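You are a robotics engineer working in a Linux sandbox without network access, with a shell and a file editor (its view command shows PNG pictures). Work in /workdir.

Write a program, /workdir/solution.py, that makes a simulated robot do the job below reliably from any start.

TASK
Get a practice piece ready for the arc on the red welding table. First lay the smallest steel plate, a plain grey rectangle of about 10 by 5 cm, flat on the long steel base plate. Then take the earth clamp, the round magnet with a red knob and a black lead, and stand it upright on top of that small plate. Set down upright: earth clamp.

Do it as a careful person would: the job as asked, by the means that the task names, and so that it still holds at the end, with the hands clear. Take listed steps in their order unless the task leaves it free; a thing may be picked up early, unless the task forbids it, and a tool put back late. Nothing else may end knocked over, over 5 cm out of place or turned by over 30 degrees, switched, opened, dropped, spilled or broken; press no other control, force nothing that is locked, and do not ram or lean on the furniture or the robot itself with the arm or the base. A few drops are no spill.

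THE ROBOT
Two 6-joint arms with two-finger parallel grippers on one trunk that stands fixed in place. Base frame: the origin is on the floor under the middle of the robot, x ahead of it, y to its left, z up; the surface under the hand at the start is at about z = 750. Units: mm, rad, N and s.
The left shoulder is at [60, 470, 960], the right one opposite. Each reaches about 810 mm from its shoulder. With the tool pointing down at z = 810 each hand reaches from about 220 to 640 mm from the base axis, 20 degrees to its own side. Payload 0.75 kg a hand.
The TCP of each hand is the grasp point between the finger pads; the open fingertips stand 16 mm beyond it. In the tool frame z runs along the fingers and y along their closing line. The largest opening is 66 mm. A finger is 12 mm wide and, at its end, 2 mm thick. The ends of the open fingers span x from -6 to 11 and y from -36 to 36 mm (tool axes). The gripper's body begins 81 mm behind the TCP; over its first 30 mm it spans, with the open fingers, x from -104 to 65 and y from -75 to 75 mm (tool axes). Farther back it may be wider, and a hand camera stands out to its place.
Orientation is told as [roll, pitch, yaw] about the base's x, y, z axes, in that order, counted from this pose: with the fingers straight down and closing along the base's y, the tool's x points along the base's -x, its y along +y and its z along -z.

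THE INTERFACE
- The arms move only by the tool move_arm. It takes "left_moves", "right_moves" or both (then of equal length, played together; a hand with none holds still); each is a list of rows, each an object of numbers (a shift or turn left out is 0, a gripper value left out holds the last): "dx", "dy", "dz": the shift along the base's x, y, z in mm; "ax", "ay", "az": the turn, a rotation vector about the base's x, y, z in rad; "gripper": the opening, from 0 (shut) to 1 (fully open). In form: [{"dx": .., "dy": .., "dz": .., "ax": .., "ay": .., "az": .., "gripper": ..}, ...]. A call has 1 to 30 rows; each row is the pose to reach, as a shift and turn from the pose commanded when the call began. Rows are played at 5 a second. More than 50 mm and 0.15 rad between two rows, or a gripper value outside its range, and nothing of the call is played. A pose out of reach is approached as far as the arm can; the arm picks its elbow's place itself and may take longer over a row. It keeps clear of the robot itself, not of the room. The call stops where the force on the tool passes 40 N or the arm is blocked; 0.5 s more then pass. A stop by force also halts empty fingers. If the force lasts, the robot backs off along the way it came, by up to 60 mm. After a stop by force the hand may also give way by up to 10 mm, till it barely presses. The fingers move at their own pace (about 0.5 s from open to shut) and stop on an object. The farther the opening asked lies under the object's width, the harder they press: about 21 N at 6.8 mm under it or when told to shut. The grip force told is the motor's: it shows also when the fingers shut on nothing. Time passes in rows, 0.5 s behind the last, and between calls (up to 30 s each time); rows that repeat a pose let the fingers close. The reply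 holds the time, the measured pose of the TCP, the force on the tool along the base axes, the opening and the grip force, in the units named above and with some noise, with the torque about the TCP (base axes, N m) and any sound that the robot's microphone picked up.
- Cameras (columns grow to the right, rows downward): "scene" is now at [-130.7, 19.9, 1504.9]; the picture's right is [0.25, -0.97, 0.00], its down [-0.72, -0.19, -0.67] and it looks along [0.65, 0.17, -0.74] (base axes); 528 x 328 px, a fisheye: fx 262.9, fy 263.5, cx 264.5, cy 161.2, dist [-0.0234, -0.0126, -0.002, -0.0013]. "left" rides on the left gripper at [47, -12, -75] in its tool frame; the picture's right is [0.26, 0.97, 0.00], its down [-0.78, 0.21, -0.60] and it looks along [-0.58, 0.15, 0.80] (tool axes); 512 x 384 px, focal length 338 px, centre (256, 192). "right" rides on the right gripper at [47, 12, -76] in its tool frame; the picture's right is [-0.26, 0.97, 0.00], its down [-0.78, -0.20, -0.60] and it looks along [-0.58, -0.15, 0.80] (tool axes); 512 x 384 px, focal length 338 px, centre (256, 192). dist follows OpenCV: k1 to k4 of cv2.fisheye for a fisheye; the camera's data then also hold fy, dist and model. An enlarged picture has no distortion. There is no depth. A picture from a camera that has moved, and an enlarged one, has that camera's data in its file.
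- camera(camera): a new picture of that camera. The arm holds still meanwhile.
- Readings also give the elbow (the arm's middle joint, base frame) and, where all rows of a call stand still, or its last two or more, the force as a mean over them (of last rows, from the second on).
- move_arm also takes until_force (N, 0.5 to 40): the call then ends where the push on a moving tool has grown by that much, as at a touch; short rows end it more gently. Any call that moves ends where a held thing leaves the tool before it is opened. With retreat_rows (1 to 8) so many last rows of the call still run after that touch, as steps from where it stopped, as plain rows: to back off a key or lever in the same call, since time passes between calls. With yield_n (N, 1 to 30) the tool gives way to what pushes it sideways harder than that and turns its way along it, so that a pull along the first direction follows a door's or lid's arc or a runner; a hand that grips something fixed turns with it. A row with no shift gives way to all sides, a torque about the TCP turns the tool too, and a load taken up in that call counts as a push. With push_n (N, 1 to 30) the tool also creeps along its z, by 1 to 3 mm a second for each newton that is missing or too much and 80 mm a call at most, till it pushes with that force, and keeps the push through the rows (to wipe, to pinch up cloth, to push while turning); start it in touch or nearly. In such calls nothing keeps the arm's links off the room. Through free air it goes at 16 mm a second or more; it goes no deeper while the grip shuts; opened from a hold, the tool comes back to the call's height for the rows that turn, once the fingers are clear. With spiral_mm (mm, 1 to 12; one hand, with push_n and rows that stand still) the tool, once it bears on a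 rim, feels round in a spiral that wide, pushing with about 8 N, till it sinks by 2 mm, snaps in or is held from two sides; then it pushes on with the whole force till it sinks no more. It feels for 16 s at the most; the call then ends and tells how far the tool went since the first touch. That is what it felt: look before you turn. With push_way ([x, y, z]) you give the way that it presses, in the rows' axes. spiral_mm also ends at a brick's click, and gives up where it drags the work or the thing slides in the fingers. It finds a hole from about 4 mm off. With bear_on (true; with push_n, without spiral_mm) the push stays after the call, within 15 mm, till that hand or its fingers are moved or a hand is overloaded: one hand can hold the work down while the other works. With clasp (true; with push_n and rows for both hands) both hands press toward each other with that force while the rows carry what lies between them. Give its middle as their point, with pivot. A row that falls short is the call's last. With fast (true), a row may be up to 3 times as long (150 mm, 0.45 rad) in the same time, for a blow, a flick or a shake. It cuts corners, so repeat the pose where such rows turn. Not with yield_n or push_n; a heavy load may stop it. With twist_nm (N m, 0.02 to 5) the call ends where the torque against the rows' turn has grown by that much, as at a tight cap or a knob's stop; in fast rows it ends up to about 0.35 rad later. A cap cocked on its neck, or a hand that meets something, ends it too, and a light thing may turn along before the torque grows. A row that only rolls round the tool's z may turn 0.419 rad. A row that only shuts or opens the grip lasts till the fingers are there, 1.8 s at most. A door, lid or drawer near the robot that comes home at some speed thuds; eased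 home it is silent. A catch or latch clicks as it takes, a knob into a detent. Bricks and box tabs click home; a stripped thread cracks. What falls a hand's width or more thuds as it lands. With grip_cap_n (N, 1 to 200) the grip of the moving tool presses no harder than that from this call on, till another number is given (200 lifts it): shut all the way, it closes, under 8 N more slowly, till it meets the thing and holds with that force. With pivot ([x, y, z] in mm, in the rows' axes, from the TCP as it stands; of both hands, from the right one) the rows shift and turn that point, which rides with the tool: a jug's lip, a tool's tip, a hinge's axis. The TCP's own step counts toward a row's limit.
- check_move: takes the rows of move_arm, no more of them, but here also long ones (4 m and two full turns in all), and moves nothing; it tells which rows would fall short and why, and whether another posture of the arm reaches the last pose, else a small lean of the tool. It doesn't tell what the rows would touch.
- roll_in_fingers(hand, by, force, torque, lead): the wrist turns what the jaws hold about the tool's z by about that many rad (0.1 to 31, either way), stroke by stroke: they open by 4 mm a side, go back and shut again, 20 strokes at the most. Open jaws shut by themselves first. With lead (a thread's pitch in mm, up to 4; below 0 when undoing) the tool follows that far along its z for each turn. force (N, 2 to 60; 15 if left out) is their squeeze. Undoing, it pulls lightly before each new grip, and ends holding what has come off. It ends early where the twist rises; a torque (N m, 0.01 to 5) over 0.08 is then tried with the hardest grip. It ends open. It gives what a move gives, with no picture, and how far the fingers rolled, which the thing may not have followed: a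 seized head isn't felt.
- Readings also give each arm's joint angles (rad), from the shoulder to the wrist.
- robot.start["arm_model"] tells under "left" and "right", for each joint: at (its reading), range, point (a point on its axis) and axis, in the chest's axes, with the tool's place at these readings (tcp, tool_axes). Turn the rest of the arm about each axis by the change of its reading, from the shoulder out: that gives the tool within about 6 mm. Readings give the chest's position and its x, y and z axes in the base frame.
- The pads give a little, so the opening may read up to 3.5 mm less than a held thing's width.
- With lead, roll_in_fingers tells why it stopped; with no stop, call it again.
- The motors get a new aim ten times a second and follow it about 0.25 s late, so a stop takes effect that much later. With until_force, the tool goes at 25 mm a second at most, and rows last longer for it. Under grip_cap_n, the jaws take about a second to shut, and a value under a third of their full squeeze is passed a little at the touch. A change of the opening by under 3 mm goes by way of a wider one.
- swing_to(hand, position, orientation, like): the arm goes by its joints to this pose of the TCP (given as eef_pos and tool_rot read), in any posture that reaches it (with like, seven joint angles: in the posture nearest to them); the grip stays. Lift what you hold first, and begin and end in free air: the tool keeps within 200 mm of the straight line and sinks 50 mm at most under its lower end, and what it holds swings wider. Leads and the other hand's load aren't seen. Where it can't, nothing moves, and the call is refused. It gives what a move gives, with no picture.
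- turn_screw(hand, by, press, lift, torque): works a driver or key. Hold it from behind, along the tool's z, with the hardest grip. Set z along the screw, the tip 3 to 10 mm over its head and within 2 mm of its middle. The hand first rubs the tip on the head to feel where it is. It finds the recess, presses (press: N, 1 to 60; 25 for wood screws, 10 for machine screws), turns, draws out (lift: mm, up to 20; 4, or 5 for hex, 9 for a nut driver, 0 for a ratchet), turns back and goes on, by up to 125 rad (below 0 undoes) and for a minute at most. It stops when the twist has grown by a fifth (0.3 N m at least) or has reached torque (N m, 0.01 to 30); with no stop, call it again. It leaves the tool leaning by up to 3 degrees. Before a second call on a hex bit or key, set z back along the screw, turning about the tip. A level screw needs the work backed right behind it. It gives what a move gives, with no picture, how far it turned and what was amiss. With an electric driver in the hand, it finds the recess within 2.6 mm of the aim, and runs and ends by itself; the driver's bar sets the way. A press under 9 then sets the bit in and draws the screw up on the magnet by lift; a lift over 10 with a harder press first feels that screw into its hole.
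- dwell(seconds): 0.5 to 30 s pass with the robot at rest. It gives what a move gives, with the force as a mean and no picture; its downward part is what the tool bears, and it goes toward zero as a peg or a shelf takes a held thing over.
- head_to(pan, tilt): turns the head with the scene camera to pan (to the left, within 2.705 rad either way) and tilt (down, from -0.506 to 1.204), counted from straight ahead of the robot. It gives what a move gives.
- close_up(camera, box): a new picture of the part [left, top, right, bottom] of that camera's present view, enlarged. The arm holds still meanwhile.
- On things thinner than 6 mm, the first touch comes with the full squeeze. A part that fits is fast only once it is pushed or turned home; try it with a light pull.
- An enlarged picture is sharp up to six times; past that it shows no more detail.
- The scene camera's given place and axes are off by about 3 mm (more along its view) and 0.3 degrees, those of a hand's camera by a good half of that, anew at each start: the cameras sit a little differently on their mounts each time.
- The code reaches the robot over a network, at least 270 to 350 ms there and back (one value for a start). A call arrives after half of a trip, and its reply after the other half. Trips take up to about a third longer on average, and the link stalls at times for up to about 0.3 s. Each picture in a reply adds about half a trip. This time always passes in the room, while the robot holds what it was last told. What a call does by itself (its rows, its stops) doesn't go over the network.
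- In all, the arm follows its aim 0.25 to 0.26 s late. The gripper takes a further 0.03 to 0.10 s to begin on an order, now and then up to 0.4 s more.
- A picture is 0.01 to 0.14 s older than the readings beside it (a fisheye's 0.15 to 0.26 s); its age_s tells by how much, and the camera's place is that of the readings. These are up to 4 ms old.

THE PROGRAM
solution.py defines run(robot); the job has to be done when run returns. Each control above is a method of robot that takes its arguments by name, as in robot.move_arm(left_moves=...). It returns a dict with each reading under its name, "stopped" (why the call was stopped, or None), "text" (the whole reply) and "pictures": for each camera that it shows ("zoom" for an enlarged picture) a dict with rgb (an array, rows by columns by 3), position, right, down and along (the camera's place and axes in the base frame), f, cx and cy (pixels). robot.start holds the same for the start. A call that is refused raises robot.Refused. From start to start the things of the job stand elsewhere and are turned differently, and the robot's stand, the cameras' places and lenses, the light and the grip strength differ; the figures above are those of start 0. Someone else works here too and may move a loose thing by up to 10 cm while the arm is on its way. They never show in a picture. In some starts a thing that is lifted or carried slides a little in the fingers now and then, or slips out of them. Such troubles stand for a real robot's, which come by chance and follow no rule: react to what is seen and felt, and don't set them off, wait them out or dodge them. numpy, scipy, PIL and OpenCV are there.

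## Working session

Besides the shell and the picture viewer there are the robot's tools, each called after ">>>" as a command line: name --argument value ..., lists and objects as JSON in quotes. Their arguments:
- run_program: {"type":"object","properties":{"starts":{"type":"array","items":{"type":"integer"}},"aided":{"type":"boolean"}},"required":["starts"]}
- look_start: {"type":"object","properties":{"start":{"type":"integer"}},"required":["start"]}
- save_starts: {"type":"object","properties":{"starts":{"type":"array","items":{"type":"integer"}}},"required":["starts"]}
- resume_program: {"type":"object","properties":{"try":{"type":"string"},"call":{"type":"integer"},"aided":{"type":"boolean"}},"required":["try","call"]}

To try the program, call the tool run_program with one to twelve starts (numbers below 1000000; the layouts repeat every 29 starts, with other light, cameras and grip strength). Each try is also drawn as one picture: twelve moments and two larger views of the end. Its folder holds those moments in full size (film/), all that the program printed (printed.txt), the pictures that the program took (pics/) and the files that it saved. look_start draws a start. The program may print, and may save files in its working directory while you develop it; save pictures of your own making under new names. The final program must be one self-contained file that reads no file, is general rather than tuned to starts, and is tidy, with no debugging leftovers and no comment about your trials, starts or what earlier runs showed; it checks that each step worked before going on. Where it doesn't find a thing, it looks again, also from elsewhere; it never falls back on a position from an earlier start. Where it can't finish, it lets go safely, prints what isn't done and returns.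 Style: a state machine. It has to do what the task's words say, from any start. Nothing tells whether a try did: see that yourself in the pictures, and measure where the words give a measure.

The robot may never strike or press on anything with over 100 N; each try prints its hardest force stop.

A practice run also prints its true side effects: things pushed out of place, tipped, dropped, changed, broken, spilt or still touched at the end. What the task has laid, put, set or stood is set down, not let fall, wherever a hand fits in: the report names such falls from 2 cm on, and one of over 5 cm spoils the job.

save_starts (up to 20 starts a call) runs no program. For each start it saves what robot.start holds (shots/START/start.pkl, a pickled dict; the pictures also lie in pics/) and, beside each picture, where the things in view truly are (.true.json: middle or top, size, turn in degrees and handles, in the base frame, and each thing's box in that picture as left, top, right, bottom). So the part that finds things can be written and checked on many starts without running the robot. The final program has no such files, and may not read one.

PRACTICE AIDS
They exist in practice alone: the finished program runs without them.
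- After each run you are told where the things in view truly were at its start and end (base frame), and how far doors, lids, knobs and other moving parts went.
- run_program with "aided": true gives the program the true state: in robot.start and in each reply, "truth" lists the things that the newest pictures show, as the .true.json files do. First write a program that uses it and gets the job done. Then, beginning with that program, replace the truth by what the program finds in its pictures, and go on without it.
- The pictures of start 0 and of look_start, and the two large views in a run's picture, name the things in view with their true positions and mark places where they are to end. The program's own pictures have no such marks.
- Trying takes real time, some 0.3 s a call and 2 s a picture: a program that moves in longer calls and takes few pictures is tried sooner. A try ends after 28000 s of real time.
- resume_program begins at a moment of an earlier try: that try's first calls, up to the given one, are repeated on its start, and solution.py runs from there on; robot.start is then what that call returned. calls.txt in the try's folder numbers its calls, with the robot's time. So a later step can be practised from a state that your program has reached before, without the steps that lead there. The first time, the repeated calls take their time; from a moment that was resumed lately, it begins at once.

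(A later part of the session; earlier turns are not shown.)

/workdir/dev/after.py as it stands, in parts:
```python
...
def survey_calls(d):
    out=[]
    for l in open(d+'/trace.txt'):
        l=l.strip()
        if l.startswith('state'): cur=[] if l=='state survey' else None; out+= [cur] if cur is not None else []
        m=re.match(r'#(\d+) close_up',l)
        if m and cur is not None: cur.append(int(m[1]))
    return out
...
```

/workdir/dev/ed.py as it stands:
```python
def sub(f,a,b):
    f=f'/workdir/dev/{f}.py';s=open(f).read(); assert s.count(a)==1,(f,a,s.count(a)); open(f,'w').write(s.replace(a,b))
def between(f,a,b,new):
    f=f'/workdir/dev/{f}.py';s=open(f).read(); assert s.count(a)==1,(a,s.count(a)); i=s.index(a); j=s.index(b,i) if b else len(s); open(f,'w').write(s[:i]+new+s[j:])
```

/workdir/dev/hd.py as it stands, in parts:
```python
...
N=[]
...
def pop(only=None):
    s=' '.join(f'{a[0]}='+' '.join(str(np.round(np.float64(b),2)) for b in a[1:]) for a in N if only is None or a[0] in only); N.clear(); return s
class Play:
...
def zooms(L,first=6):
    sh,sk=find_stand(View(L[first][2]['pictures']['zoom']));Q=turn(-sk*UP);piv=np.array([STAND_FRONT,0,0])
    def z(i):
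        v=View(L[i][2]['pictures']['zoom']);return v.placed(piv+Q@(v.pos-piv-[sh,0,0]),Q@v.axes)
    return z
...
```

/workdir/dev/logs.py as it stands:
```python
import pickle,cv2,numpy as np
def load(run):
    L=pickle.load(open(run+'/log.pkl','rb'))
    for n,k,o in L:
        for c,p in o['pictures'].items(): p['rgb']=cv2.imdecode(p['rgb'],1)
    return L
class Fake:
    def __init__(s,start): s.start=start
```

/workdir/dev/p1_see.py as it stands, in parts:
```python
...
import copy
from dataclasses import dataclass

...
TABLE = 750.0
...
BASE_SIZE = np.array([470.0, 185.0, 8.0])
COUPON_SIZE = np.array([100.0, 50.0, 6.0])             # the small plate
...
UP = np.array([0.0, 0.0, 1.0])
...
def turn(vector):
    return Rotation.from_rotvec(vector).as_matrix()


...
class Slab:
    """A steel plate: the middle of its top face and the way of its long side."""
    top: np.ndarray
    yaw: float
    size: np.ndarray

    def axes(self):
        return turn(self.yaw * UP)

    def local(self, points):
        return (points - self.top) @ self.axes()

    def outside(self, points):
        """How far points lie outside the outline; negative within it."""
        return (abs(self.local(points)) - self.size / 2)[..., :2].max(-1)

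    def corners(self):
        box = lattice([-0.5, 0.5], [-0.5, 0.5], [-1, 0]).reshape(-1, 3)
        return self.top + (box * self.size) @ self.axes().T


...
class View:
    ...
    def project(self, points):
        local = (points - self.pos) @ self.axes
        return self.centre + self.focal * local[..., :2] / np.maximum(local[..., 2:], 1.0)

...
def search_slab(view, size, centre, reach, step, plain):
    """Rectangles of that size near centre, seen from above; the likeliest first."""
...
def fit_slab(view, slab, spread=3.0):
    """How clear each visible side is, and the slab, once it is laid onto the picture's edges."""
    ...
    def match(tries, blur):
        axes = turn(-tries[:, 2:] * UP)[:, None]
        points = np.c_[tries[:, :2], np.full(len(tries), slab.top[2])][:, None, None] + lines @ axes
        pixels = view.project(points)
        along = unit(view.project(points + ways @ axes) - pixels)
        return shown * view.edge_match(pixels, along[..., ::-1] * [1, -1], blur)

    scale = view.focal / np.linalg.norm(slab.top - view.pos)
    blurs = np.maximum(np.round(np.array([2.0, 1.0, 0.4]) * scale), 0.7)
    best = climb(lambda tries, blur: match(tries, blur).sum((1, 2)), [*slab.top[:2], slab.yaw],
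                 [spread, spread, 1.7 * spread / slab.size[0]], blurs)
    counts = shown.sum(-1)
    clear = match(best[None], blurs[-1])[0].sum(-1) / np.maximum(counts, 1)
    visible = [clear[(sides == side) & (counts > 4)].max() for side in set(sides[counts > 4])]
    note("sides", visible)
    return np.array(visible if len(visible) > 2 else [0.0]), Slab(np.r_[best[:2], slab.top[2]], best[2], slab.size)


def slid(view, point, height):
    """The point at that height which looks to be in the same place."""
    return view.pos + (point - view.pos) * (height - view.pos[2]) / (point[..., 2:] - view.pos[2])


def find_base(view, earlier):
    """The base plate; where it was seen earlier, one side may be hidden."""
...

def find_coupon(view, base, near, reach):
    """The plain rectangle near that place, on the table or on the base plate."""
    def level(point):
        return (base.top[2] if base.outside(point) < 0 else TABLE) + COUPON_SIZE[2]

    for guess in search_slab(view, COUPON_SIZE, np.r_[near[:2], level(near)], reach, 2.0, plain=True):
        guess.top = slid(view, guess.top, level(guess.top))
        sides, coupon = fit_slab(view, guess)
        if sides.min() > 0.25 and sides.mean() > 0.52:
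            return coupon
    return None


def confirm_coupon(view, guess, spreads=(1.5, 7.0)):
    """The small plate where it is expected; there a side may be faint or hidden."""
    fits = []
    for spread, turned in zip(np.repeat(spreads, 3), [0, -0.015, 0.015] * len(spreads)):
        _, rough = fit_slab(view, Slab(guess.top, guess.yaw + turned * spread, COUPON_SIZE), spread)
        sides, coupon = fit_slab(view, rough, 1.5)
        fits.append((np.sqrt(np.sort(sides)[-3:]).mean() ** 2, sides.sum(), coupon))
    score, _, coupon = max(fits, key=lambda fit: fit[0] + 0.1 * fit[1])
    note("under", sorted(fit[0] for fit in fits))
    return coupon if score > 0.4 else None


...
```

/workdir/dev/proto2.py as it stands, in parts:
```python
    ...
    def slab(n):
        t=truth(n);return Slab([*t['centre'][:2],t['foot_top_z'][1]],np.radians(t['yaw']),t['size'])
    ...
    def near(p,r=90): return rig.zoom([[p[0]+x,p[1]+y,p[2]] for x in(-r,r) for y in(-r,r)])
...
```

```bash
cd /workdir; cat dev/p4_job.py
```

```text
# ---------------------------------------------------------------- planning

PITCHES = np.array([0.0, -0.1, -0.2, -0.3, -0.4, -0.5, -0.6, 0.15, 0.3])
LEAD_TURN = 0.38     # the clamp is turned this much toward its lead's slack
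GRIP_DEPTH = 3.0     # the knob's middle lies this far behind the TCP, well in from the fingertips


@dataclass
class Plan:
    """Which arm grips a thing in which pose, and in which pose it sets it down on which spot."""
    arm: Arm
    pick: np.ndarray
    place: np.ndarray
    spot: np.ndarray


def crowding(gap):
    return (np.maximum(10 - gap, 0) / 3) ** 2


def pack(points, yaw, pitch):
    return np.stack(np.broadcast_arrays(*np.moveaxis(points, -1, 0), yaw, pitch), -1)


def tips_on(point, yaw, pitch):
    """The pose whose fingertips stand on the level of the point, to both sides of it."""
    lift = 7.5 * abs(np.sin(pitch))[..., None] * UP
    return pack(point - FINGER_TIP * tool_axes(yaw, pitch)[..., 2] + lift, yaw, pitch)


def knob_over(point):
    return point + KNOB_HEIGHT * UP


def clamp_options(arm, table, targets):
    """Ways to take the clamp to each of the targets: their costs, picks and places."""
    clamp = table.clamp
    yaw, pitch = lattice(np.arange(-1.6, 1.61, 0.2), PITCHES).reshape(-1, 2).T
    picks = pack(clamp.knob, yaw, pitch)
    swing = LEAD_TURN * np.clip((targets[..., 1:2] - clamp.knob[1]) / 50, -1, 1)
    places = pack(knob_over(targets)[..., None, :], yaw + swing, pitch)
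    costs = arm.strain(picks) + crowding(table.clearance(placed(OPEN_HAND, picks), ["stand"])) + yaw ** 2
    return costs + arm.strain(places), picks, places


def plan_clamp(arms, table, coupon):
    options = []
    for arm in arms:
        costs, picks, places = clamp_options(arm, table, coupon.top)
        best = costs.argmin()
        options.append((costs[best], Plan(arm, picks[best], places[best], coupon.top)))
    return min(options, key=lambda option: option[0])


def free_spots(arms, table):
    """Places for the small plate on the base plate: their middles, ways and costs."""
    base = table.base
    spots = base.top + lattice(np.arange(-200, 201, 10), np.arange(-60, 61, 10), [0]).reshape(-1, 3) @ base.axes().T
    across = wrap(base.yaw + np.pi / 2, np.pi)
    yaws = np.repeat(across + np.array([0, np.pi / 2, -np.pi / 2]), len(spots))
    onward = np.min([clamp_options(arm, table, spots + COUPON_SIZE[2] * UP)[0].min(-1) for arm in arms], 0)
    onward += np.linalg.norm(spots - table.clamp.knob, axis=-1) / 60
    spots, costs = np.tile(spots, (3, 1)), np.tile(onward, 3) + 4 * abs(yaws - across)
    face = lattice(np.linspace(-50, 50, 11), np.linspace(-25, 25, 6), [0]).reshape(-1, 3)
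    covered = placed(face, pack(spots, yaws, 0.0))
    margin, far_margin = (-base.outside(covered + [ahead, 0, 0]).max(-1) for ahead in (0, 18))
    room = table.at(table.to_marks, covered).min(-1)
    costs += crowding(far_margin - 20) + crowding(room - 4) + 200 * ((margin < 8) | (room < 5))
    costs += (covered[..., 0].min(-1) - base.corners()[:, 0].min()) / 12
    order = np.argsort(costs)[:250]
    return spots[order], yaws[order], costs[order]


def plan_coupon(arms, table, coupon):
    spots, spot_yaws, spot_costs = free_spots(arms, table)
    things = ["clutter", "stand", "clamp"] + ["base"] * int(table.base.outside(coupon.top) > 0)
    half_turns, along, aside = lattice([-1, 0, 1], [-12, -6, 0, 6, 12], [-4, 0, 4]).reshape(-1, 3).T
    options = []
    for arm in arms:
        bearing = arm.bearing(coupon.top)
        yaws = bearing + wrap(coupon.yaw - bearing, np.pi) + np.pi * half_turns
        grips = (coupon.top - COUPON_SIZE[2] * UP
                 + along[:, None] * heading(yaws) + aside[:, None] * heading(yaws + np.pi / 2))
        for pitch in PITCHES[PITCHES > -0.45]:
            picks = tips_on(grips, yaws, pitch)
            pick_costs = (arm.strain(picks) + crowding(table.clearance(placed(OPEN_HAND, picks), things))
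                          - 12 * min(pitch, 0) + 0.5 * (yaws - bearing / 3) ** 2 + (along / 9) ** 2 + abs(aside) / 4)
            pick = pick_costs.argmin()
            places = tips_on(spots + along[pick] * heading(spot_yaws), spot_yaws, pitch)
            place_costs = (spot_costs + arm.strain(places)
                           + crowding(table.clearance(placed(OPEN_HAND, places), ["clutter", "clamp"]) - 10))
            place = place_costs.argmin()
            plan = Plan(arm, picks[pick], places[place], spots[place])
            options.append((pick_costs[pick] + place_costs[place], plan))
    return min(options, key=lambda option: option[0])


@dataclass
class Hold:
    """What is in the hand: its width, its outline in the tool frame, and how it must be carried."""
    width: float
    load: np.ndarray
    obstacles: list
    least_lift: float


def carrying_path(table, start, goal, hold):
    """Poses from over start to over goal, low yet clear; sideways early, to keep the magnet off bare steel."""
    stretch = max(np.linalg.norm((goal - start)[:2]) / 13, abs(goal[3] - start[3]) / 0.12)
    path = start + np.minimum(np.linspace(0, [1, 1.4, 1, 1, 1], int(stretch) + 2), 1) * (goal - start)
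    path[:, 2] = goal[2]
    lifts = np.arange(hold.least_lift, 120, 3.0)
    tries = path[:, None] + lifts[:, None] * [0, 0, 1, 0, 0]
    clear = table.clearance(placed(hold.load, tries), hold.obstacles) > 8
    path[:, 2] += ndimage.maximum_filter1d(lifts[clear.argmax(-1)], 3)
    path[:2, 2] = np.maximum(path[:2, 2], start[2] + 12)
    return path


# ---------------------------------------------------------------- the job

class Job:
    """A state machine: each state is a method that does its step and returns the next."""
    STEPS = ("lay the small plate on the base plate", "stand the earth clamp on the small plate")
    HEAD_POSES = ((0.05, 0.9), (0.25, 0.8), (-0.15, 1.0))
    LOOKOUTS = ((300, 300), (300, 100), (300, -100), (300, -300), (470, 250), (470, 0), (470, -250))
    PATIENCE = 14     # how many setbacks the job may take

    def __init__(self, robot):
        self.rig = Rig(robot)
        self.table = self.coupon = self.clamp = self.plan = self.hold = None
        self.held_clamp = None     # the clamp in the tool frame
        self.laid = None           # the small plate as it was laid on the base plate
        self.missed_at = None      # where a hand's camera last missed a thing
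        self.fallbacks = []        # the states to try, in turn, after a setback with a thing in the hand
        self.pulls = 0             # how often the clamp was found on steel that its magnet may cling to
        self.steps_done = self.setbacks = self.attempts = 0

    def run(self):
        state = self.survey
        while state and self.setbacks < self.PATIENCE + 6:
            note("state", state.__name__)
            try:
                state = state()
            except (Setback, ValueError, cv2.error) as setback:
                print(f"{state.__name__}: {setback}")
                self.setbacks += 1
                state = self.recover
        left = self.STEPS[self.steps_done:]
        print("Not done, or not seen to be done: " + "; ".join(left) if left else "Done.")

    # Looking

    def survey(self):
        """With the arms out of the way, find everything with the head camera."""
        for arm in self.rig.arms:
            arm.park()
        if self.rig.head is None:
            self.rig.aim_head(*self.HEAD_POSES[self.setbacks % len(self.HEAD_POSES)])
        view = self.rig.overview()
        base = find_base(view, self.table and self.table.base)
        if base is None:
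            self.rig.head = None
            raise Setback("the base plate is not seen")
        self.clamp = self.locate_clamp(view)
        self.coupon = self.locate_coupon(view, base)
        note("found", base, self.coupon, self.clamp)
        self.table = Table(view, base, self.coupon, self.clamp)
        return self.choose if self.coupon and self.clamp else self.search

    def locate_clamp(self, overview):
        for spot in red_spots(overview, np.r_[AREA.mean(0), TABLE + 62], 520, 4):
            clamp = find_clamp(self.rig.zoom(square(spot - 15 * UP, 70)), spot, 25, depth=25)
            if clamp:
                return clamp
        return None

    def locate_coupon(self, overview, base):
        def uncovered(view):
            return view.without(self.clamp.hull()) if self.clamp else view

        if self.laid and self.clamp and self.laid.outside(self.clamp.foot()) < 60:
            coupon = confirm_coupon(uncovered(self.rig.zoom(square(self.laid.top, 90))), self.laid)
            if coupon:
                return coupon
        places = [self.laid.top] if self.laid else []
        centre = np.r_[AREA.mean(0), TABLE + 10]
        places += [slab.top for slab in search_slab(uncovered(overview), COUPON_SIZE, centre, 520, 2.0, plain=True)]
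        for place in places:
            coupon = find_coupon(uncovered(self.rig.zoom(square(place, 90))), base, place, 30)
            if coupon:
                return coupon
        return None

    def search(self):
        """Look over the table with the hands' cameras for what the head camera missed."""
        base = self.table.base
        for x, y in self.LOOKOUTS:
            arm, idle = sorted(self.rig.arms, key=lambda arm: abs(arm.shoulder[1] - y))
            idle.park()
            place = np.array([x, y, TABLE])
            arm.hover(self.table, np.r_[place, 0, 0])
            view = arm.look(self.table)
            self.clamp = self.clamp or find_clamp(view, place + 62 * UP, 130, depth=25)
            self.coupon = self.coupon or find_coupon(view, base, place, 140)
            if self.coupon and self.clamp:
                self.table = Table(self.table.view, base, self.coupon, self.clamp)
                return self.choose
        self.rig.head = None
        self.setbacks += 3
        raise Setback("the small plate is not seen" if self.clamp else "no standing clamp is seen")

    def doubt(self, name, place):
        """Start over for a thing that the hand's camera misses, unless the head has since found it there again."""
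        if self.missed_at is None or np.linalg.norm(place - self.missed_at) > 8:
            self.missed_at = place
            raise Setback(f"the {name} is not seen where it was")

    def choose(self):
        """Judge how far the job has come, and choose the next step."""
        coupon, clamp = self.coupon, self.clamp
        foot = slid(self.table.view, clamp.foot(), coupon.top[2])
        note("stands", coupon.local(foot), clamp.foot()[2], np.degrees(clamp.tilt()))
        stood = coupon.outside(foot) < -4 and abs(clamp.foot()[2] - coupon.top[2]) < 16 and clamp.tilt() < 0.2
        in_place = self.laid is not None and np.linalg.norm(coupon.top - self.laid.top) < 22
        overhang = self.table.base.outside(coupon.corners()).max()
        laid = overhang < 10 if stood else overhang < 0 and in_place
        self.steps_done = int(laid) + int(laid and stood)
        self.laid = coupon if laid else None
        self.attempts += 1
        self.pulls += self.table.base.outside(foot) < 0
        if stood or self.attempts > self.PATIENCE or self.pulls > 2:
            return None
        return self.reach_clamp if laid else self.reach_coupon

    # The small plate

    def reach_coupon(self):
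        """Come down over the small plate, measuring it again on the way."""
        arm = self.adopt(*plan_coupon(self.rig.arms, self.table, self.coupon))
        for back, height, tolerance in ((42, 105, 6.0), (0, 30, 2.5)):
            arm.settle(self.plan.pick + np.r_[height * UP - back * heading(self.plan.pick[3]), 0, 0], 16, tolerance)
            seen = confirm_coupon(arm.look(self.table), self.coupon)
            turned = wrap(seen.yaw - self.coupon.yaw, np.pi) if seen else np.inf
            if abs(turned) > 0.2:
                self.doubt("small plate", self.coupon.top)
            else:
                note("seen coupon", seen.top - self.coupon.top, np.degrees(turned))
                self.plan.pick += np.r_[seen.top - self.coupon.top, turned, 0]
                self.coupon = seen
        return self.grip_coupon

    def grip_coupon(self):
        above = self.plan.arm.touch_down(self.plan.pick)
        if above > 5:
            raise Setback("a finger came down on something")
        self.plan.place[2] += above
        face = lattice(np.linspace(-50, 50, 6), np.linspace(-30, 30, 4), [-COUPON_SIZE[2]]).reshape(-1, 3)
        pos, tool = self.plan.arm.frame()
        load = (self.coupon.top + face @ self.coupon.axes().T - pos) @ tool
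        self.close_on(Hold(COUPON_SIZE[1], np.r_[load, OPEN_HAND], ["clutter", "base", "clamp"], 16))
        self.fallbacks = [self.carry_coupon, self.put_back, self.lower]
        return self.carry_coupon

    def carry_coupon(self):
        self.carry(self.plan.arm.short_of(self.plan.place, 14, self.plan.place[3]))
        self.plan.arm.look(self.table, lattice([-65, 65], [-27, 27], [-10, 35]).reshape(-1, 3))
        return self.lay_coupon

    def lay_coupon(self):
        self.fallbacks = [self.lay_coupon, self.put_back, self.lower]
        if self.plan.arm.touch_down(self.plan.place) > 8:
            raise Setback("the small plate came down on something")
        self.laid = Slab(self.plan.spot + COUPON_SIZE[2] * UP, self.plan.place[3], COUPON_SIZE)
        return self.let_go

    # The clamp

    def reach_clamp(self):
        """Bring the open fingers to the knob, measuring it again on the way."""
        arm = self.adopt(*plan_clamp(self.rig.arms, self.table, self.coupon))
        for stand_off, tolerance, depth in (((25, 0, -60), 6.0, 8), ((0, 0, -4), 2.5, 3)):
            arm.settle(self.plan.pick + np.r_[tool_axes(*self.plan.pick[3:]) @ stand_off, 0, 0], 14, tolerance)
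            seen = find_clamp(arm.look(self.table), self.clamp.knob, 22, depth)
            if seen is None:
                self.doubt("clamp", self.clamp.knob)
            else:
                note("seen clamp", seen.knob - self.clamp.knob, seen.axis)
                self.clamp, self.plan.pick[:3] = seen, seen.knob
        return self.grip_clamp

    def grip_clamp(self):
        arm = self.plan.arm
        self.plan.pick[:3] += GRIP_DEPTH * tool_axes(*self.plan.pick[3:])[:, 2]
        arm.settle(self.plan.pick, 4)
        pos, tool = arm.frame()
        self.held_clamp = Clamp((self.clamp.knob - pos) @ tool * [1, 0, 1], self.clamp.axis @ tool)
        self.close_on(Hold(KNOB_WIDTH - 3, self.held_clamp.hull(), ["clutter", "base"], 26))
        return self.lift_clamp

    def lift_clamp(self):
        """Lift the clamp, but don't drag the plate that its magnet may cling to."""
        arm = self.plan.arm
        self.fallbacks = [self.lower]
        for _ in range(6):
            arm.move(raised(arm.pose(), 8), step=4)
            if arm.reading("force")[2] < -24:
                raise Setback("the clamp clings to the steel under it")
            if arm.pose()[2] > self.plan.pick[2] + 4:
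                break
        self.fallbacks = [self.carry_clamp, self.put_back, self.lower]
        return self.carry_clamp

    def carry_clamp(self):
        """Carry the clamp most of the way, and right it on the rest, as its lead tips it in the fingers."""
        arm = self.plan.arm
        self.carry(arm.short_of(self.plan.place, 32, self.coupon.yaw))
        self.measure_held_clamp()
        self.plan.place = self.standing_pose(0.4)
        arm.move(raised(arm.short_of(self.plan.place, 10, self.coupon.yaw), 20), step=8)
        return self.aim_clamp

    def aim_clamp(self):
        """Measure the clamp and the small plate once more, just before they meet."""
        arm = self.plan.arm
        self.measure_held_clamp()
        pos, tool = arm.frame()
        view = arm.cover(self.rig.zoom(square(self.coupon.top, 90))).without(pos + self.held_clamp.hull() @ tool.T)
        seen = confirm_coupon(view, self.coupon)
        if seen is None or np.linalg.norm(seen.top - self.coupon.top) > 20:
            print("aim_clamp: the small plate is no longer where it was")
            return self.put_back
        note("coupon under clamp", seen.top - self.coupon.top)
        self.coupon = self.laid = seen
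        self.plan.place = self.standing_pose(0.03)
        if (tool_axes(*self.plan.place[3:]) @ self.held_clamp.axis)[2] < np.cos(0.14):
            raise Setback("the clamp has tipped in the fingers")
        return self.stand_clamp

    def stand_clamp(self):
        self.fallbacks = [self.lower]
        self.plan.arm.touch_down(self.plan.place)
        return self.let_go

    def measure_held_clamp(self):
        arm, held = self.plan.arm, self.held_clamp
        view = arm.look(self.table, held.hull())
        pos, tool = arm.frame()
        guess = Clamp(pos + tool @ held.knob, tool @ held.axis)
        fits = [fit_clamp(view, guess, shift, shift, shift / 25) for shift in (0.3, 0.6, 1.0, 2.0, 4.0)]
        score, clamp = max(fits, key=lambda fit: fit[0] - np.linalg.norm(fit[1].knob - guess.knob) / 150)
        if score < 0.35:
            raise Setback("the clamp is not seen in the hand")
        self.held_clamp = Clamp((clamp.knob - pos) @ tool, clamp.axis @ tool)
        note("held", score, self.held_clamp.knob, self.held_clamp.axis, clamp.foot())

    def standing_pose(self, leeway):
        """The pose that has the held clamp on the small plate's middle, as upright as the leeway allows."""
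        held, planned = self.held_clamp, self.plan.place
        pitch = planned[4] + np.linspace(-leeway, leeway, 81)
        tools = tool_axes(planned[3], pitch)
        poses = pack(self.coupon.top - tools @ held.foot(), planned[3], pitch)
        tilt = np.arccos(np.clip((tools @ held.axis)[:, 2], -1, 1))
        return poses[(self.plan.arm.strain(poses) + (tilt / 0.02) ** 2).argmin()]

    # Steps that both things share

    def adopt(self, cost, plan):
        """Take up a plan, and bring its arm high over the pick."""
        note("plan", cost, plan.arm.side, plan.pick, plan.place)
        if cost > 200:
            raise Setback("no way was found to take the thing to its place")
        self.plan = plan
        for arm in self.rig.arms:
            if arm is not plan.arm:
                arm.park()
        plan.arm.hover(self.table, plan.pick)
        return plan.arm

    def close_on(self, hold):
        self.plan.arm.grip(0.0)
        if not self.plan.arm.holds(hold.width):
            raise Setback("the fingers missed")
        self.hold = hold

    def carry(self, goal):
        arm = self.plan.arm
        path = carrying_path(self.table, arm.pose(), goal, self.hold)
        note("path", path[:, 2] - goal[2])
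        arm.settle(path[0], 5, 5.0)
        for part in np.array_split(path[1:], max(len(path) // 5, 1)):
            if not arm.holds(self.hold.width):
                raise Setback("what was held has slipped")
            arm.move(*part, step=16)

    def let_go(self):
        if self.plan:
            self.plan.arm.grip(1.0)
            self.hold, self.fallbacks = None, []
            self.plan.arm.rise()
            self.plan = None
        return self.survey if self.setbacks < self.PATIENCE else None

    # Recovery

    def recover(self):
        if self.fallbacks and self.plan.arm.holds(self.hold.width):
            return self.fallbacks.pop(0)
        return self.let_go

    def put_back(self):
        self.fallbacks = [self.lower]
        self.carry(self.plan.pick)
        self.plan.arm.touch_down(self.plan.pick)
        return self.let_go

    def lower(self):
        """Set what is held down where it is."""
        self.plan.arm.feel_down(min(self.plan.pick[2], self.plan.place[2]))
        return self.let_go


def run(robot):
    Job(robot).run()
```

```bash
cd /workdir; cat dev/build.py dev/ed.py dev/hd.py dev/after.py dev/pics.py dev/sum.sh; cat dev/inj_coupon.py dev/inj_drop.py dev/inj_drop2.py; ls runs | tail -30; python3 dev/build.py
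```

```text
import sys,re
s=''.join(open(f'/workdir/dev/{n}.py').read() for n in('p1_see','p2_map','p3_arm','p4_job'))
if 'final' in sys.argv:
    s=re.sub(r'^ *note\(.*\n','',s,flags=re.M)
else:
    s=re.sub(r'( *)print\(f"\{state.__name__\}: \{setback\}"\)',r'\g<0>;note("SETBACK",str(setback))',s)
    s+=open('/workdir/dev/rec.py').read()
    for x in sys.argv[1:]: s+='\n'+open(x).read()
open('/workdir/solution.py','w').write(s)
def sub(f,a,b):
    f=f'/workdir/dev/{f}.py';s=open(f).read(); assert s.count(a)==1,(f,a,s.count(a)); open(f,'w').write(s.replace(a,b))
def between(f,a,b,new):
    f=f'/workdir/dev/{f}.py';s=open(f).read(); assert s.count(a)==1,(a,s.count(a)); i=s.index(a); j=s.index(b,i) if b else len(s); open(f,'w').write(s[:i]+new+s[j:])
import sys,time,glob; sys.path.insert(0,'dev')
from logs import *; from mont import mont
for n in('p1_see','p2_map','p3_arm','p4_job'): exec(open(f'dev/{n}.py').read())
np.set_printoptions(precision=2,suppress=True,linewidth=170)
N=[]
def note(*a): N.append(a)
def pop(only=None):
    s=' '.join(f'{a[0]}='+' '.join(str(np.round(np.float64(b),2)) for b in a[1:]) for a in N if only is None or a[0] in only); N.clear(); return s
class Play:
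    Refused=KeyError
    def __init__(s,L): s.start=L[0][2];s.L=L;s.i=0
    def camera(s,camera): return s.L[s.i][2]
def zooms(L,first=6):
    sh,sk=find_stand(View(L[first][2]['pictures']['zoom']));Q=turn(-sk*UP);piv=np.array([STAND_FRONT,0,0])
    def z(i):
        v=View(L[i][2]['pictures']['zoom']);return v.placed(piv+Q@(v.pos-piv-[sh,0,0]),Q@v.axes)
    return z
def truth(L,i): return {t['name']:t for t in L[i][2]['truth']}
exec(open('/workdir/dev/hd.py').read())
import re
def survey_calls(d):
    out=[]
    for l in open(d+'/trace.txt'):
        l=l.strip()
        if l.startswith('state'): cur=[] if l=='state survey' else None; out+= [cur] if cur is not None else []
        m=re.match(r'#(\d+) close_up',l)
        if m and cur is not None: cur.append(int(m[1]))
    return out
if __name__=='__main__':
    ims=[]
    for n,k,p in((1037,2,(459,179)),(1038,1,(398,181)),(1039,2,(419,187)),(1041,1,(408,180)),(1035,2,(391,217)),(1042,-3,(520,150))):
        d=f'runs/017_start{n}';L=load(d);z=zooms(L);c=survey_calls(d)[k];best=None
        for i in c:
            v=View(L[i][2]['pictures']['zoom']);px=v.project(np.array([*p,760.]))
            if (px>60).all() and (px<np.array(v.rgb.shape[1::-1])-60).all(): best=v.rgb
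        print(n,c,[l.strip() for l in open(d+'/trace.txt') if 'sides' in l][-4:]);ims.append(best)
    mont(ims,'/tmp/m.png',3)
import sys; sys.path.insert(0,'/workdir/dev')
from logs import load; from mont import mont
ims=[];cache={}
for a in sys.argv[1:]:
    r,ii=a.split(':');L=cache.setdefault(r,None) or load('/workdir/runs/'+r);cache[r]=L
    for i in ii.split(','): ims+= [p['rgb'] for p in L[int(i)][2]['pictures'].values()][-1:]
mont(ims,'/tmp/m.png',min(3,len(ims)))
#!/bin/bash
# short digest of a run: dev/sum.sh 008
python3 - "$@" <<'P'
import sys,glob,re
for d in sorted(glob.glob(f'/workdir/runs/{sys.argv[1]}_start*'),key=lambda s:int(s.split('start')[-1])):
    T=open(d+'/trace.txt').read().split('\n');o=[];mx=0
    for l in T:
        l=re.sub(' +',' ',l.strip())
        m=re.search(r'F \[(.*?)\]',l)
        if m: mx=max(mx,sum(float(x)**2 for x in m[1].split(','))**.5)
        if l.startswith('plan'):
            v=re.findall(r'\[(.*?)\]',l);o.append(' '.join(l.split()[:3])+' p'+v[0].split()[4])
        if l.startswith('touch'): o.append('t'+l.split()[1])
        if l.startswith('held'): o.append('held'+l.split()[1])
        if l.startswith('SETBACK'): o.append('!!'+l[8:40])
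        if l.startswith('stands'): last=l
        if l.startswith('reg'): o.append('r'+re.sub(r'\[.*?\]','',l).split()[1][1:])
        if l.startswith('cpu'): o.append(l)
    print(d.split('/')[-1][9:],' '.join(o),f'Fmax {mx:.0f}',last)
P
_carry=Job.carry;_choose=Job.choose
def _rng(self,k): return np.random.default_rng(int(abs(self.rig.robot.start['left_eef_pos'][0])*10)+k)
def _c(self,goal):
    if self.hold.width>40 and not hasattr(self,'_dropped'):
        self._dropped=1;arm=self.plan.arm
        path=carrying_path(self.table,arm.pose(),goal,self.hold);arm.settle(path[0],5,5.0)
        d=_rng(self,0).uniform(-20,40);i=max(np.argmin(abs(self.table.base.outside(path[:,:3])-d)),1)
        arm.move(*path[1:i+1],step=16)
        print('test: let go at',round(d),np.round(arm.pose(),2).tolist());arm.grip(1.0);raise Setback('test drop')
    _carry(self,goal)
def _ch(self):
    s=_choose(self)
    if s and not hasattr(self,'_'+s.__name__):
        setattr(self,'_'+s.__name__,1);r=_rng(self,len(s.__name__))
        off=r.uniform(12,50)*heading(np.array(r.uniform(-0.5,2)))
        if 'coupon' in s.__name__: self.coupon=Slab(self.coupon.top+off,self.coupon.yaw+r.normal(0,.15),COUPON_SIZE)
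        else: self.clamp.knob=self.clamp.knob+off
        print('test: belief off by',np.round(off).tolist())
    return s
Job.carry=_c;Job.choose=_ch
Job.PATIENCE=9
_carry=Job.carry
def _c(self,goal):
    if self.hold.width<40 and not hasattr(self,'_dropped'):
        self._dropped=1;arm=self.plan.arm
        f=np.random.default_rng(int(abs(self.rig.robot.start['left_eef_pos'][0])*10)).uniform(0.1,0.95)
        path=carrying_path(self.table,arm.pose(),goal,self.hold);arm.settle(path[0],5,5.0)
        arm.move(*path[1:max(int(f*len(path)),2)],step=16)
        print('test: let go at share',round(f,2),np.round(arm.pose(),2));arm.grip(1.0);raise Setback('test drop')
    _carry(self,goal)
Job.carry=_c
Job.PATIENCE=4
_carry=Job.carry
def _c(self,goal):
    if self.hold.width<40 and not hasattr(self,'_dropped'):
        self._dropped=1;arm=self.plan.arm
        k=int(abs(self.rig.robot.start['left_eef_pos'][0])*10)%4
        off=np.array([(-30,-70),(-35,-50),(-45,-90),(-35,-36)][k])
        g=self.plan.place+np.r_[off,0,0,0];_carry(self,g)
        print('test: let go at',off,np.round(arm.pose(),2));arm.grip(1.0);raise Setback('test drop')
    _carry(self,goal)
Job.carry=_c
Job.PATIENCE=6
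012_start1019
012_start1020
012_start1021
012_start1022
013_start1018
013_start1020
013_start1021
013_start1022
014_start1020
015_start1020
016_start1023
016_start1024
016_start1025
016_start1026
016_start1027
016_start1028
016_start1029
016_start1030
016_start1031
016_start1032
016_start1033
016_start1034
017_start1035
017_start1036
017_start1037
017_start1038
017_start1039
017_start1040
017_start1041
017_start1042
```

```bash
cd /workdir; cp -r dev /tmp/dev_backup_$(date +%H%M); cat > /tmp/e.py <<'E'
exec(open('/workdir/dev/ed.py').read())
sub('p1_see','from dataclasses import dataclass','from dataclasses import dataclass, replace')
sub('p1_see','''    """A steel plate: the middle of its top face and the way of its long side."""
    top: np.ndarray
    yaw: float
    size: np.ndarray

    def axes(self):
        return turn(self.yaw * UP)
''','''    """A steel plate: the middle of its top face, the way of its long side, and its tilt as a turn."""
    top: np.ndarray
    yaw: float
    size: np.ndarray
    tilt: tuple = (0.0, 0.0, 0.0)

    def axes(self):
        return turn(self.tilt) @ turn(self.yaw * UP)
''')
sub('p1_see','''        axes = turn(-tries[:, 2:] * UP)[:, None]
''','''        axes = turn(-tries[:, 2:] * UP)[:, None] @ turn(slab.tilt).T
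''')
sub('p1_see','''    return np.array(visible if len(visible) > 2 else [0.0]), Slab(np.r_[best[:2], slab.top[2]], best[2], slab.size)
''','''    fitted = replace(slab, top=np.r_[best[:2], slab.top[2]], yaw=best[2])
    return np.array(visible if len(visible) > 2 else [0.0]), fitted
''')
between('p1_see','def find_coupon(','def confirm_coupon','''def resting(view, base, guess):
    """The small plate as it would lie there: on the base plate, propped on its edge, or on the table."""
    place = base.local(guess.top)
    side = (abs(place) - base.size / 2)[:2].argmax()
    outward, out = np.sign(place[side]) * base.axes()[:, side], base.outside(guess.top)
    half = abs(outward @ turn(guess.yaw * UP)) @ COUPON_SIZE / 2
    slope = BASE_SIZE[2] / (out + half) if 0 < out < half else 0.0
    level = base.top[2] - slope * out if out < half else TABLE
    tilt = tuple(slope * np.cross(UP, outward))
    return Slab(slid(view, guess.top, level + COUPON_SIZE[2]), guess.yaw, COUPON_SIZE, tilt)


def find_coupon(view, base, near, reach):
    """The plain rectangle near that place."""
    level = (base.top[2] if base.outside(near) < 0 else TABLE) + COUPON_SIZE[2]
    for guess in search_slab(view, COUPON_SIZE, np.r_[near[:2], level], reach, 2.0, plain=True):
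        _, rough = fit_slab(view, resting(view, base, guess))
        sides, coupon = fit_slab(view, resting(view, base, rough), 1.5)
        if sides.min() > 0.25 and sides.mean() > 0.52:
            return coupon
    return None


''')
E
python3 /tmp/e.py
cat > dev/t_tilt.py <<'E'
exec(open('/workdir/dev/after.py').read().split("if __name__")[0])
for n,k,p in((1037,2,(459,179)),(1038,1,(398,181)),(1039,2,(419,187)),(1041,1,(408,180)),(1035,2,(391,217))):
    d=f'runs/017_start{n}';L=load(d);z=zooms(L);C=survey_calls(d)
    base0=find_base(z(C[0][1]),None)
    for c in C[k:k+2]:
        ov=None
        for i in c:
            v=z(i)
            if L[i][1]['box'][2]-L[i][1]['box'][0]>200: ov=v;continue
            px=v.project(np.array([*p,760.]))
            if (px>60).all() and (px<np.array(v.rgb.shape[1::-1])-60).all():
                N.clear();s=find_coupon(v,base0,np.array([*p,760.]),30)
                print(n,i,p,s and (s.top,round(np.degrees(s.yaw)),np.degrees(s.tilt)),pop())
E
python3 dev/t_tilt.py
```

```text
1037 47 (459, 179) (array([459.9 , 176.07, 762.22]), 26, array([ 0.01, -6.38,  0.  ])) sides=[0.28 0.76 0.87 0.61] sides=[0.4  0.77 0.84 0.62]
1037 76 (459, 179) (array([459.92, 176.08, 762.22]), 26, array([ 0.01, -6.38,  0.  ])) sides=[0.28 0.76 0.87 0.6 ] sides=[0.39 0.77 0.84 0.62]
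1038 40 (398, 181) (array([398.94, 181.38, 761.36]), 140, array([ 0.  , -5.64,  0.  ])) sides=[0.86 0.87 0.29 0.51] sides=[0.86 0.87 0.31 0.53]
1038 69 (398, 181) (array([399.09, 181.01, 761.37]), 140, array([ 0.  , -5.65,  0.  ])) sides=[0.86 0.87 0.36 0.5 ] sides=[0.86 0.87 0.38 0.52]
1039 48 (419, 187) (array([417.81, 183.54, 763.  ]), 161, array([ 0.01, -7.28,  0.  ])) sides=[0.71 0.85 0.01 0.62] sides=[0.86 0.84 0.44 0.52]
1039 77 (419, 187) (array([417.86, 183.51, 763.  ]), 161, array([ 0.01, -7.27,  0.  ])) sides=[0.71 0.85 0.02 0.61] sides=[0.86 0.84 0.43 0.52]
1041 38 (408, 180) (array([408.93, 184.94, 762.04]), -4, array([ 0.01, -6.71,  0.  ])) sides=[0.44 0.7  0.86 0.84] sides=[0.46 0.7  0.87 0.83]
1041 67 (408, 180) (array([409.59, 184.77, 762.11]), -4, array([ 0.01, -6.78,  0.  ])) sides=[0.48 0.68 0.86 0.86] sides=[0.49 0.69 0.86 0.86]
1035 47 (391, 217) (array([394.53, 218.7 , 760.54]), 111, array([-0.01, -6.32,  0.  ])) sides=[0.8  0.88 0.62 0.6 ] sides=[0.8  0.88 0.63 0.62]
1035 73 (391, 217) (array([394.56, 218.69, 760.54]), 111, array([-0.01, -6.32,  0.  ])) sides=[0.8  0.88 0.63 0.61] sides=[0.81 0.88 0.63 0.62]
```

```bash
cd /workdir; python3 - <<'E'
import json,glob,collections
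c=collections.defaultdict(list)
for f in glob.glob('shots/*/pics/000_scene.true.json'):
    j=json.load(open(f))
    j=j if isinstance(j,list) else j.get('things',j)
    for t in j: c[t['name']].append(t.get('size'))
for k,v in c.items(): print(k,len(v),v[0])
E
grep -n "state\|SETBACK\|found\|stands\|under\|sides" runs/017_start1042/trace.txt | cut -c1-260 | sed -n 1,75p; cat runs/017_start1042/printed.txt
```

```text
steel coupon 29 [100.0, 50.0, 6.0]
steel base plate 29 [470.0, 185.0, 8.0]
magnetic earth clamp 29 [48.0, 74.0, 56.0]
sanding block 29 [110.0, 62.0, 30.0]
gas nozzle 29 [21.0, 20.0, 70.0]
thin test plate 29 [115.0, 80.0, 6.0]
thick test plate 29 [130.0, 90.0, 8.0]
welded test plate 29 [110.0, 55.0, 5.0]
torch trigger 28 None
welding torch 28 [230.0, 37.0, 289.0]
1:    state survey
9:    sides [0.74 0.89 0.72 0.58]
18:    sides [0.86 0.84 0.69 0.74]
19:    found slab([566.71 -43.36 758. ] 90.2) slab([327.11 192.37 756. ] 165.1) clamp([347.59 -43.22 826.28] [ 0.02 -0.01 1. ])
20:    state _ch
21:    stands [-94.41 219.96 0. ] 779.29 1.21
22:    state reach_coupon
31:    sides [0.02 0.69 0.07 0.04]
32:    sides [0.07 0.79 0.07 0.04]
33:    sides [0.02 0.69 0.07 0.04]
34:    sides [0.07 0.79 0.07 0.04]
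35:    sides [0.02 0.69 0.07 0.04]
36:    sides [0.07 0.79 0.07 0.04]
37:    sides [0.07 0.79 0.07 0.04]
38:    sides [0.07 0.79 0.07 0.04]
39:    sides [0.07 0.79 0.07 0.04]
40:    sides [0.07 0.79 0.07 0.04]
41:    sides [0.07 0.79 0.07 0.04]
42:    sides [0.07 0.79 0.07 0.04]
43:    under [0.22 0.22 0.22 0.22 0.22 0.22]
44:    SETBACK the small plate is not seen where it was
45:    state recover
46:    state let_go
49:    state survey
52:    sides [0.75 0.89 0.73 0.58]
61:    sides [0.86 0.84 0.69 0.74]
62:    found slab([566.76 -43.38 758. ] 90.2) slab([327.11 192.36 756. ] 165.1) clamp([347.28 -43.19 826.71] [ 0.02 -0.01 1. ])
63:    state _ch
64:    stands [-94.44 219.96 -0. ] 779.72 1.15
65:    state reach_coupon
71:    sides [0.85 0.76 0.69 0.75]
72:    sides [0.85 0.76 0.69 0.75]
73:    sides [0.85 0.76 0.69 0.75]
74:    sides [0.85 0.76 0.69 0.75]
75:    sides [0.85 0.76 0.69 0.75]
76:    sides [0.85 0.76 0.69 0.75]
77:    sides [0.85 0.76 0.69 0.75]
78:    sides [0.85 0.76 0.69 0.75]
79:    sides [0.85 0.76 0.69 0.75]
80:    sides [0.85 0.76 0.69 0.75]
81:    sides [0.85 0.76 0.69 0.75]
82:    sides [0.85 0.76 0.69 0.75]
83:    under [0.78 0.78 0.78 0.78 0.78 0.78]
89:    sides [0.73 0.72 0.68]
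90:    sides [0.73 0.72 0.68]
91:    sides [0.73 0.72 0.68]
92:    sides [0.73 0.72 0.68]
93:    sides [0.73 0.72 0.68]
94:    sides [0.73 0.72 0.68]
95:    sides [0.73 0.72 0.68]
96:    sides [0.73 0.72 0.68]
97:    sides [0.74 0.71 0.65]
98:    sides [0.73 0.72 0.68]
99:    sides [0.74 0.72 0.68]
100:    sides [0.73 0.72 0.68]
101:    under [0.71 0.71 0.71 0.71 0.71 0.71]
103:    state grip_coupon
118:    state carry_coupon
122:    SETBACK the left arm stopped in row 5 (left hand): the held thing left the tool; the commanded pose is now the measured one
123:    state recover
124:    state let_go
127:    state survey
130:    sides [0.75 0.89 0.73 0.58]
139:    sides [0.87 0.83 0.71 0.75]
140:    found slab([566.74 -43.37 758. ] 90.2) slab([347.76 172.28 756. ] 170.5) clamp([346.4 -43.08 828.06] [ 0.02 -0. 1. ])
141:    state _ch
142:    stands [-49.62 211.6 0. ] 781.07 1.03
143:    state reach_coupon
149:    sides [0.86 0.77 0.69 0.75]
150:    sides [0.86 0.77 0.69 0.75]
151:    sides [0.86 0.77 0.69 0.75]
152:    sides [0.86 0.77 0.69 0.75]
153:    sides [0.86 0.77 0.69 0.75]
154:    sides [0.86 0.77 0.69 0.75]
155:    sides [0.86 0.77 0.69 0.75]
test: belief off by [-10.0, 47.0, 0.0]
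reach_coupon: the small plate is not seen where it was
carry_coupon: the left arm stopped in row 5 (left hand): the held thing left the tool; the commanded pose is now the measured one
test: belief off by [21.0, 14.0, 0.0]
carry_clamp: what was held has slipped
reach_coupon: the small plate is not seen where it was
search: the small plate is not seen
search: the small plate is not seen
Not done, or not seen to be done: lay the small plate on the base plate; stand the earth clamp on the small plate
```

View /workdir/runs/017_start1042/film.png

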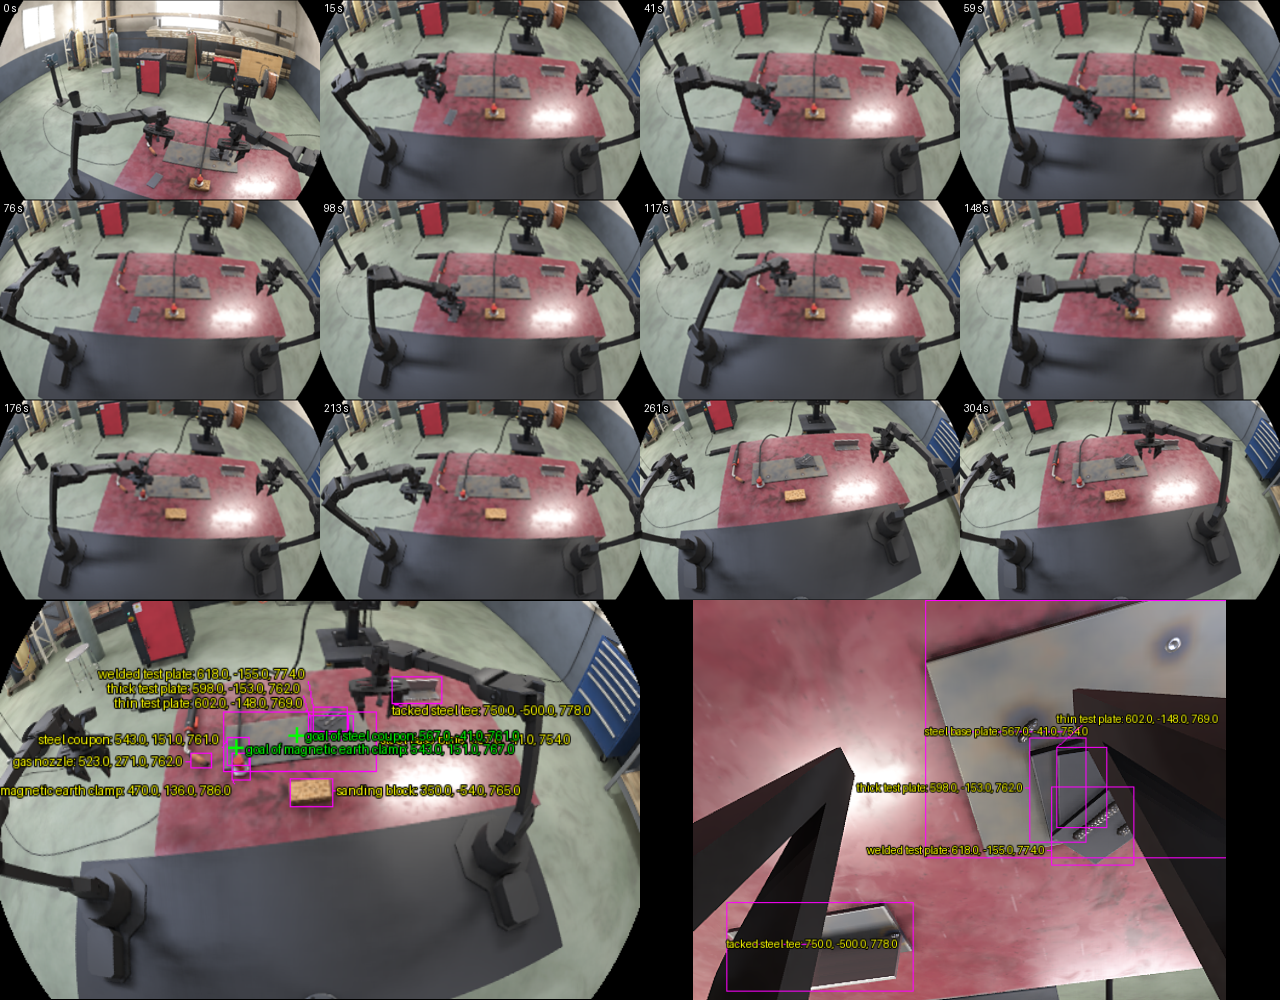

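```bash
cd /workdir; awk '/state lay_coupon/{f=1} f' runs/017_start1042/trace.txt | grep -v "^ *sides\|reg " | cut -c1-200 | sed -n 12,75p; python3 dev/pics.py 017_start1042:114,115,116
```

```text
#84 t=129.4 l n=2 [537.13 135.57 773.26 0. -0.11] F [-0.9, -0.2, 9.6] w 49.6  
#85 t=130.6 l n=2 [537.13 135.57 773.36 0. -0.11] F [10.5, -7.5, 4.3] w 49.6  
    touch 0.99 2.
    state let_go
#86 t=132.4 l n=4 [537.72 137.67 773.59 0. -0.11] F [6.3, -4.4, 5.4] w 64.8  
#87 t=135.8 l n=12 [522.31 136.03 910.06 0.01 -0.1 ] F [8.7, -4.6, -7.1] w 65.5  
    state survey
#88 t=139.4 l n=14 [ 332.13 466.29 1024.61 0.  -0.02] F [14.8, -0.9, 2.1] w 65.5  
#89 close_up scene 
    spot 0.62
    spot 0.4
    spot 0.37
    spot 0.37
#90 close_up scene 
    spot 0.59
    clamp parts [0.6 0.82 0.61 0.8 ]
#91 close_up scene 
    found slab([566.73 -43.39 758. ] 90.2) slab([539.39 136.61 764. ] 0.1) clamp([347.57 -43.22 826.29] [ 0.02 -0.01 1. ])
    state _ch
    stands [-182.96 -180.37 0. ] 779.3 1.18
    state reach_clamp
    plan 5.17 left [368.6 -29.47 826.29 -0.6 -0.3 ] [539.39 136.61 811. -0.22 -0.3 ]
#92 t=145.9 l n=16 [331.02 28.24 922.14 -0.6 0. ] F [-12.2, 20.5, -3.7] w 65.5  
#93 t=148.0 l n=6 [332.68 -2.21 865.36 -0.61 -0.27] F [9.4, -17.9, -0.9] w 65.5  
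#94 t=149.4 l n=3 [334.6 -5.81 873.56 -0.6 -0.3 ] F [4.1, -7.4, -7.5] w 65.5  
#95 camera left 
    spot 0.31
    clamp parts [0.48 0.72 0.6 0.7 ]
    seen clamp [-20.83 -14.65 0.22] [ 0.03 -0.02 1. ]
#96 t=153.2 l n=6 [346.95 -42.19 840.94 -0.6 -0.33] F [-9.9, 21.3, 1.6] w 65.5  
#97 t=154.7 l n=3 [345.43 -45.11 830.66 -0.6 -0.3 ] F [-10.1, 21.3, 1.4] w 65.5  
#98 camera left 
    spot 0.39
    clamp parts [0.37 0.53 0.57 0.76]
    seen clamp [-0.51 0.89 0.09] [ 0.02 -0. 1. ]
    state grip_clamp
#99 t=157.8 l n=4 [345.94 -43.72 823.82 -0.6 -0.3 ] F [-2.6, 6.6, 3.1] w 65.5  
#100 t=159.0 l n=2 [347. -42.6 821.42 -0.6 -0.29] F [-6.8, 12.9, 3.4] w 65.5  
#101 t=160.4 l n=2 [348.45 -42.98 822.18 -0.6 -0.3 ] F [-0.4, 3.2, 0.1] w 65.5  
#102 t=161.8 l n=2 [348.96 -44.99 824.51 -0.6 -0.31] F [0.8, -2.3, -2.7] w 65.5  
#103 t=163.1 l n=2 [349.15 -44.66 824.04 -0.6 -0.3 ] F [8.3, -17.5, -0.7] w 65.5  
#104 t=164.9 l n=4 [348.82 -43.38 823.78 -0.6 -0.3 ] F [3.1, -5.9, -0.4] w 28.9  
    state lift_clamp
#105 t=166.3 l n=3 [349.82 -43.71 828.05 -0.6 -0.29] F [-1.3, 5.3, -5.4] w 28.9  
    state carry_clamp
    path [29.05 29.05 26. 26. 26. 26. 26. 26. 26. 26. 26. 26. 26. 26. 26. 26. 26. 26. 26. 26. ]
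#106 t=167.9 l n=4 [349.63 -41.86 830.09 -0.59 -0.28] F [-0.4, 4.6, -12.0] w 28.9  
#107 t=169.5 l n=4 [349.88 -43.2 835.56 -0.6 -0.29] F [0.1, 1.5, -13.3] w 28.9  
#108 t=171.6 l n=6 [387.21 20.88 843.58 -0.5 -0.3 ] F [12.1, -20.7, -5.3] w 32.7  
#109 t=173.8 l n=7 [430.98 88.23 838.02 -0.41 -0.29] F [14.0, -17.8, -7.6] w 28.8  
#110 t=176.0 l n=7 [477.22 134.53 850.37 -0.3 -0.32] F [-10.1, 8.2, -0.8] w 14.5  
    SETBACK what was held has slipped
    state recover
    state let_go
#111 t=178.0 l n=4 [478.37 134.23 851.97 -0.3 -0.32] F [-8.1, 7.0, -0.8] w 66.2  
#112 t=180.2 l n=7 [458.88 141.25 912.97 -0.29 -0.32] F [10.6, -9.0, -4.8] w 66.2  
    state survey
#113 t=183.7 l n=13 [ 330.8 467.28 1014.31 0.  -0.02] F [13.9, -2.0, 2.3] w 66.2  
#114 close_up scene 
    spot 0.55
    spot 0.39
    spot 0.38
    spot 0.37
#115 close_up scene 
```

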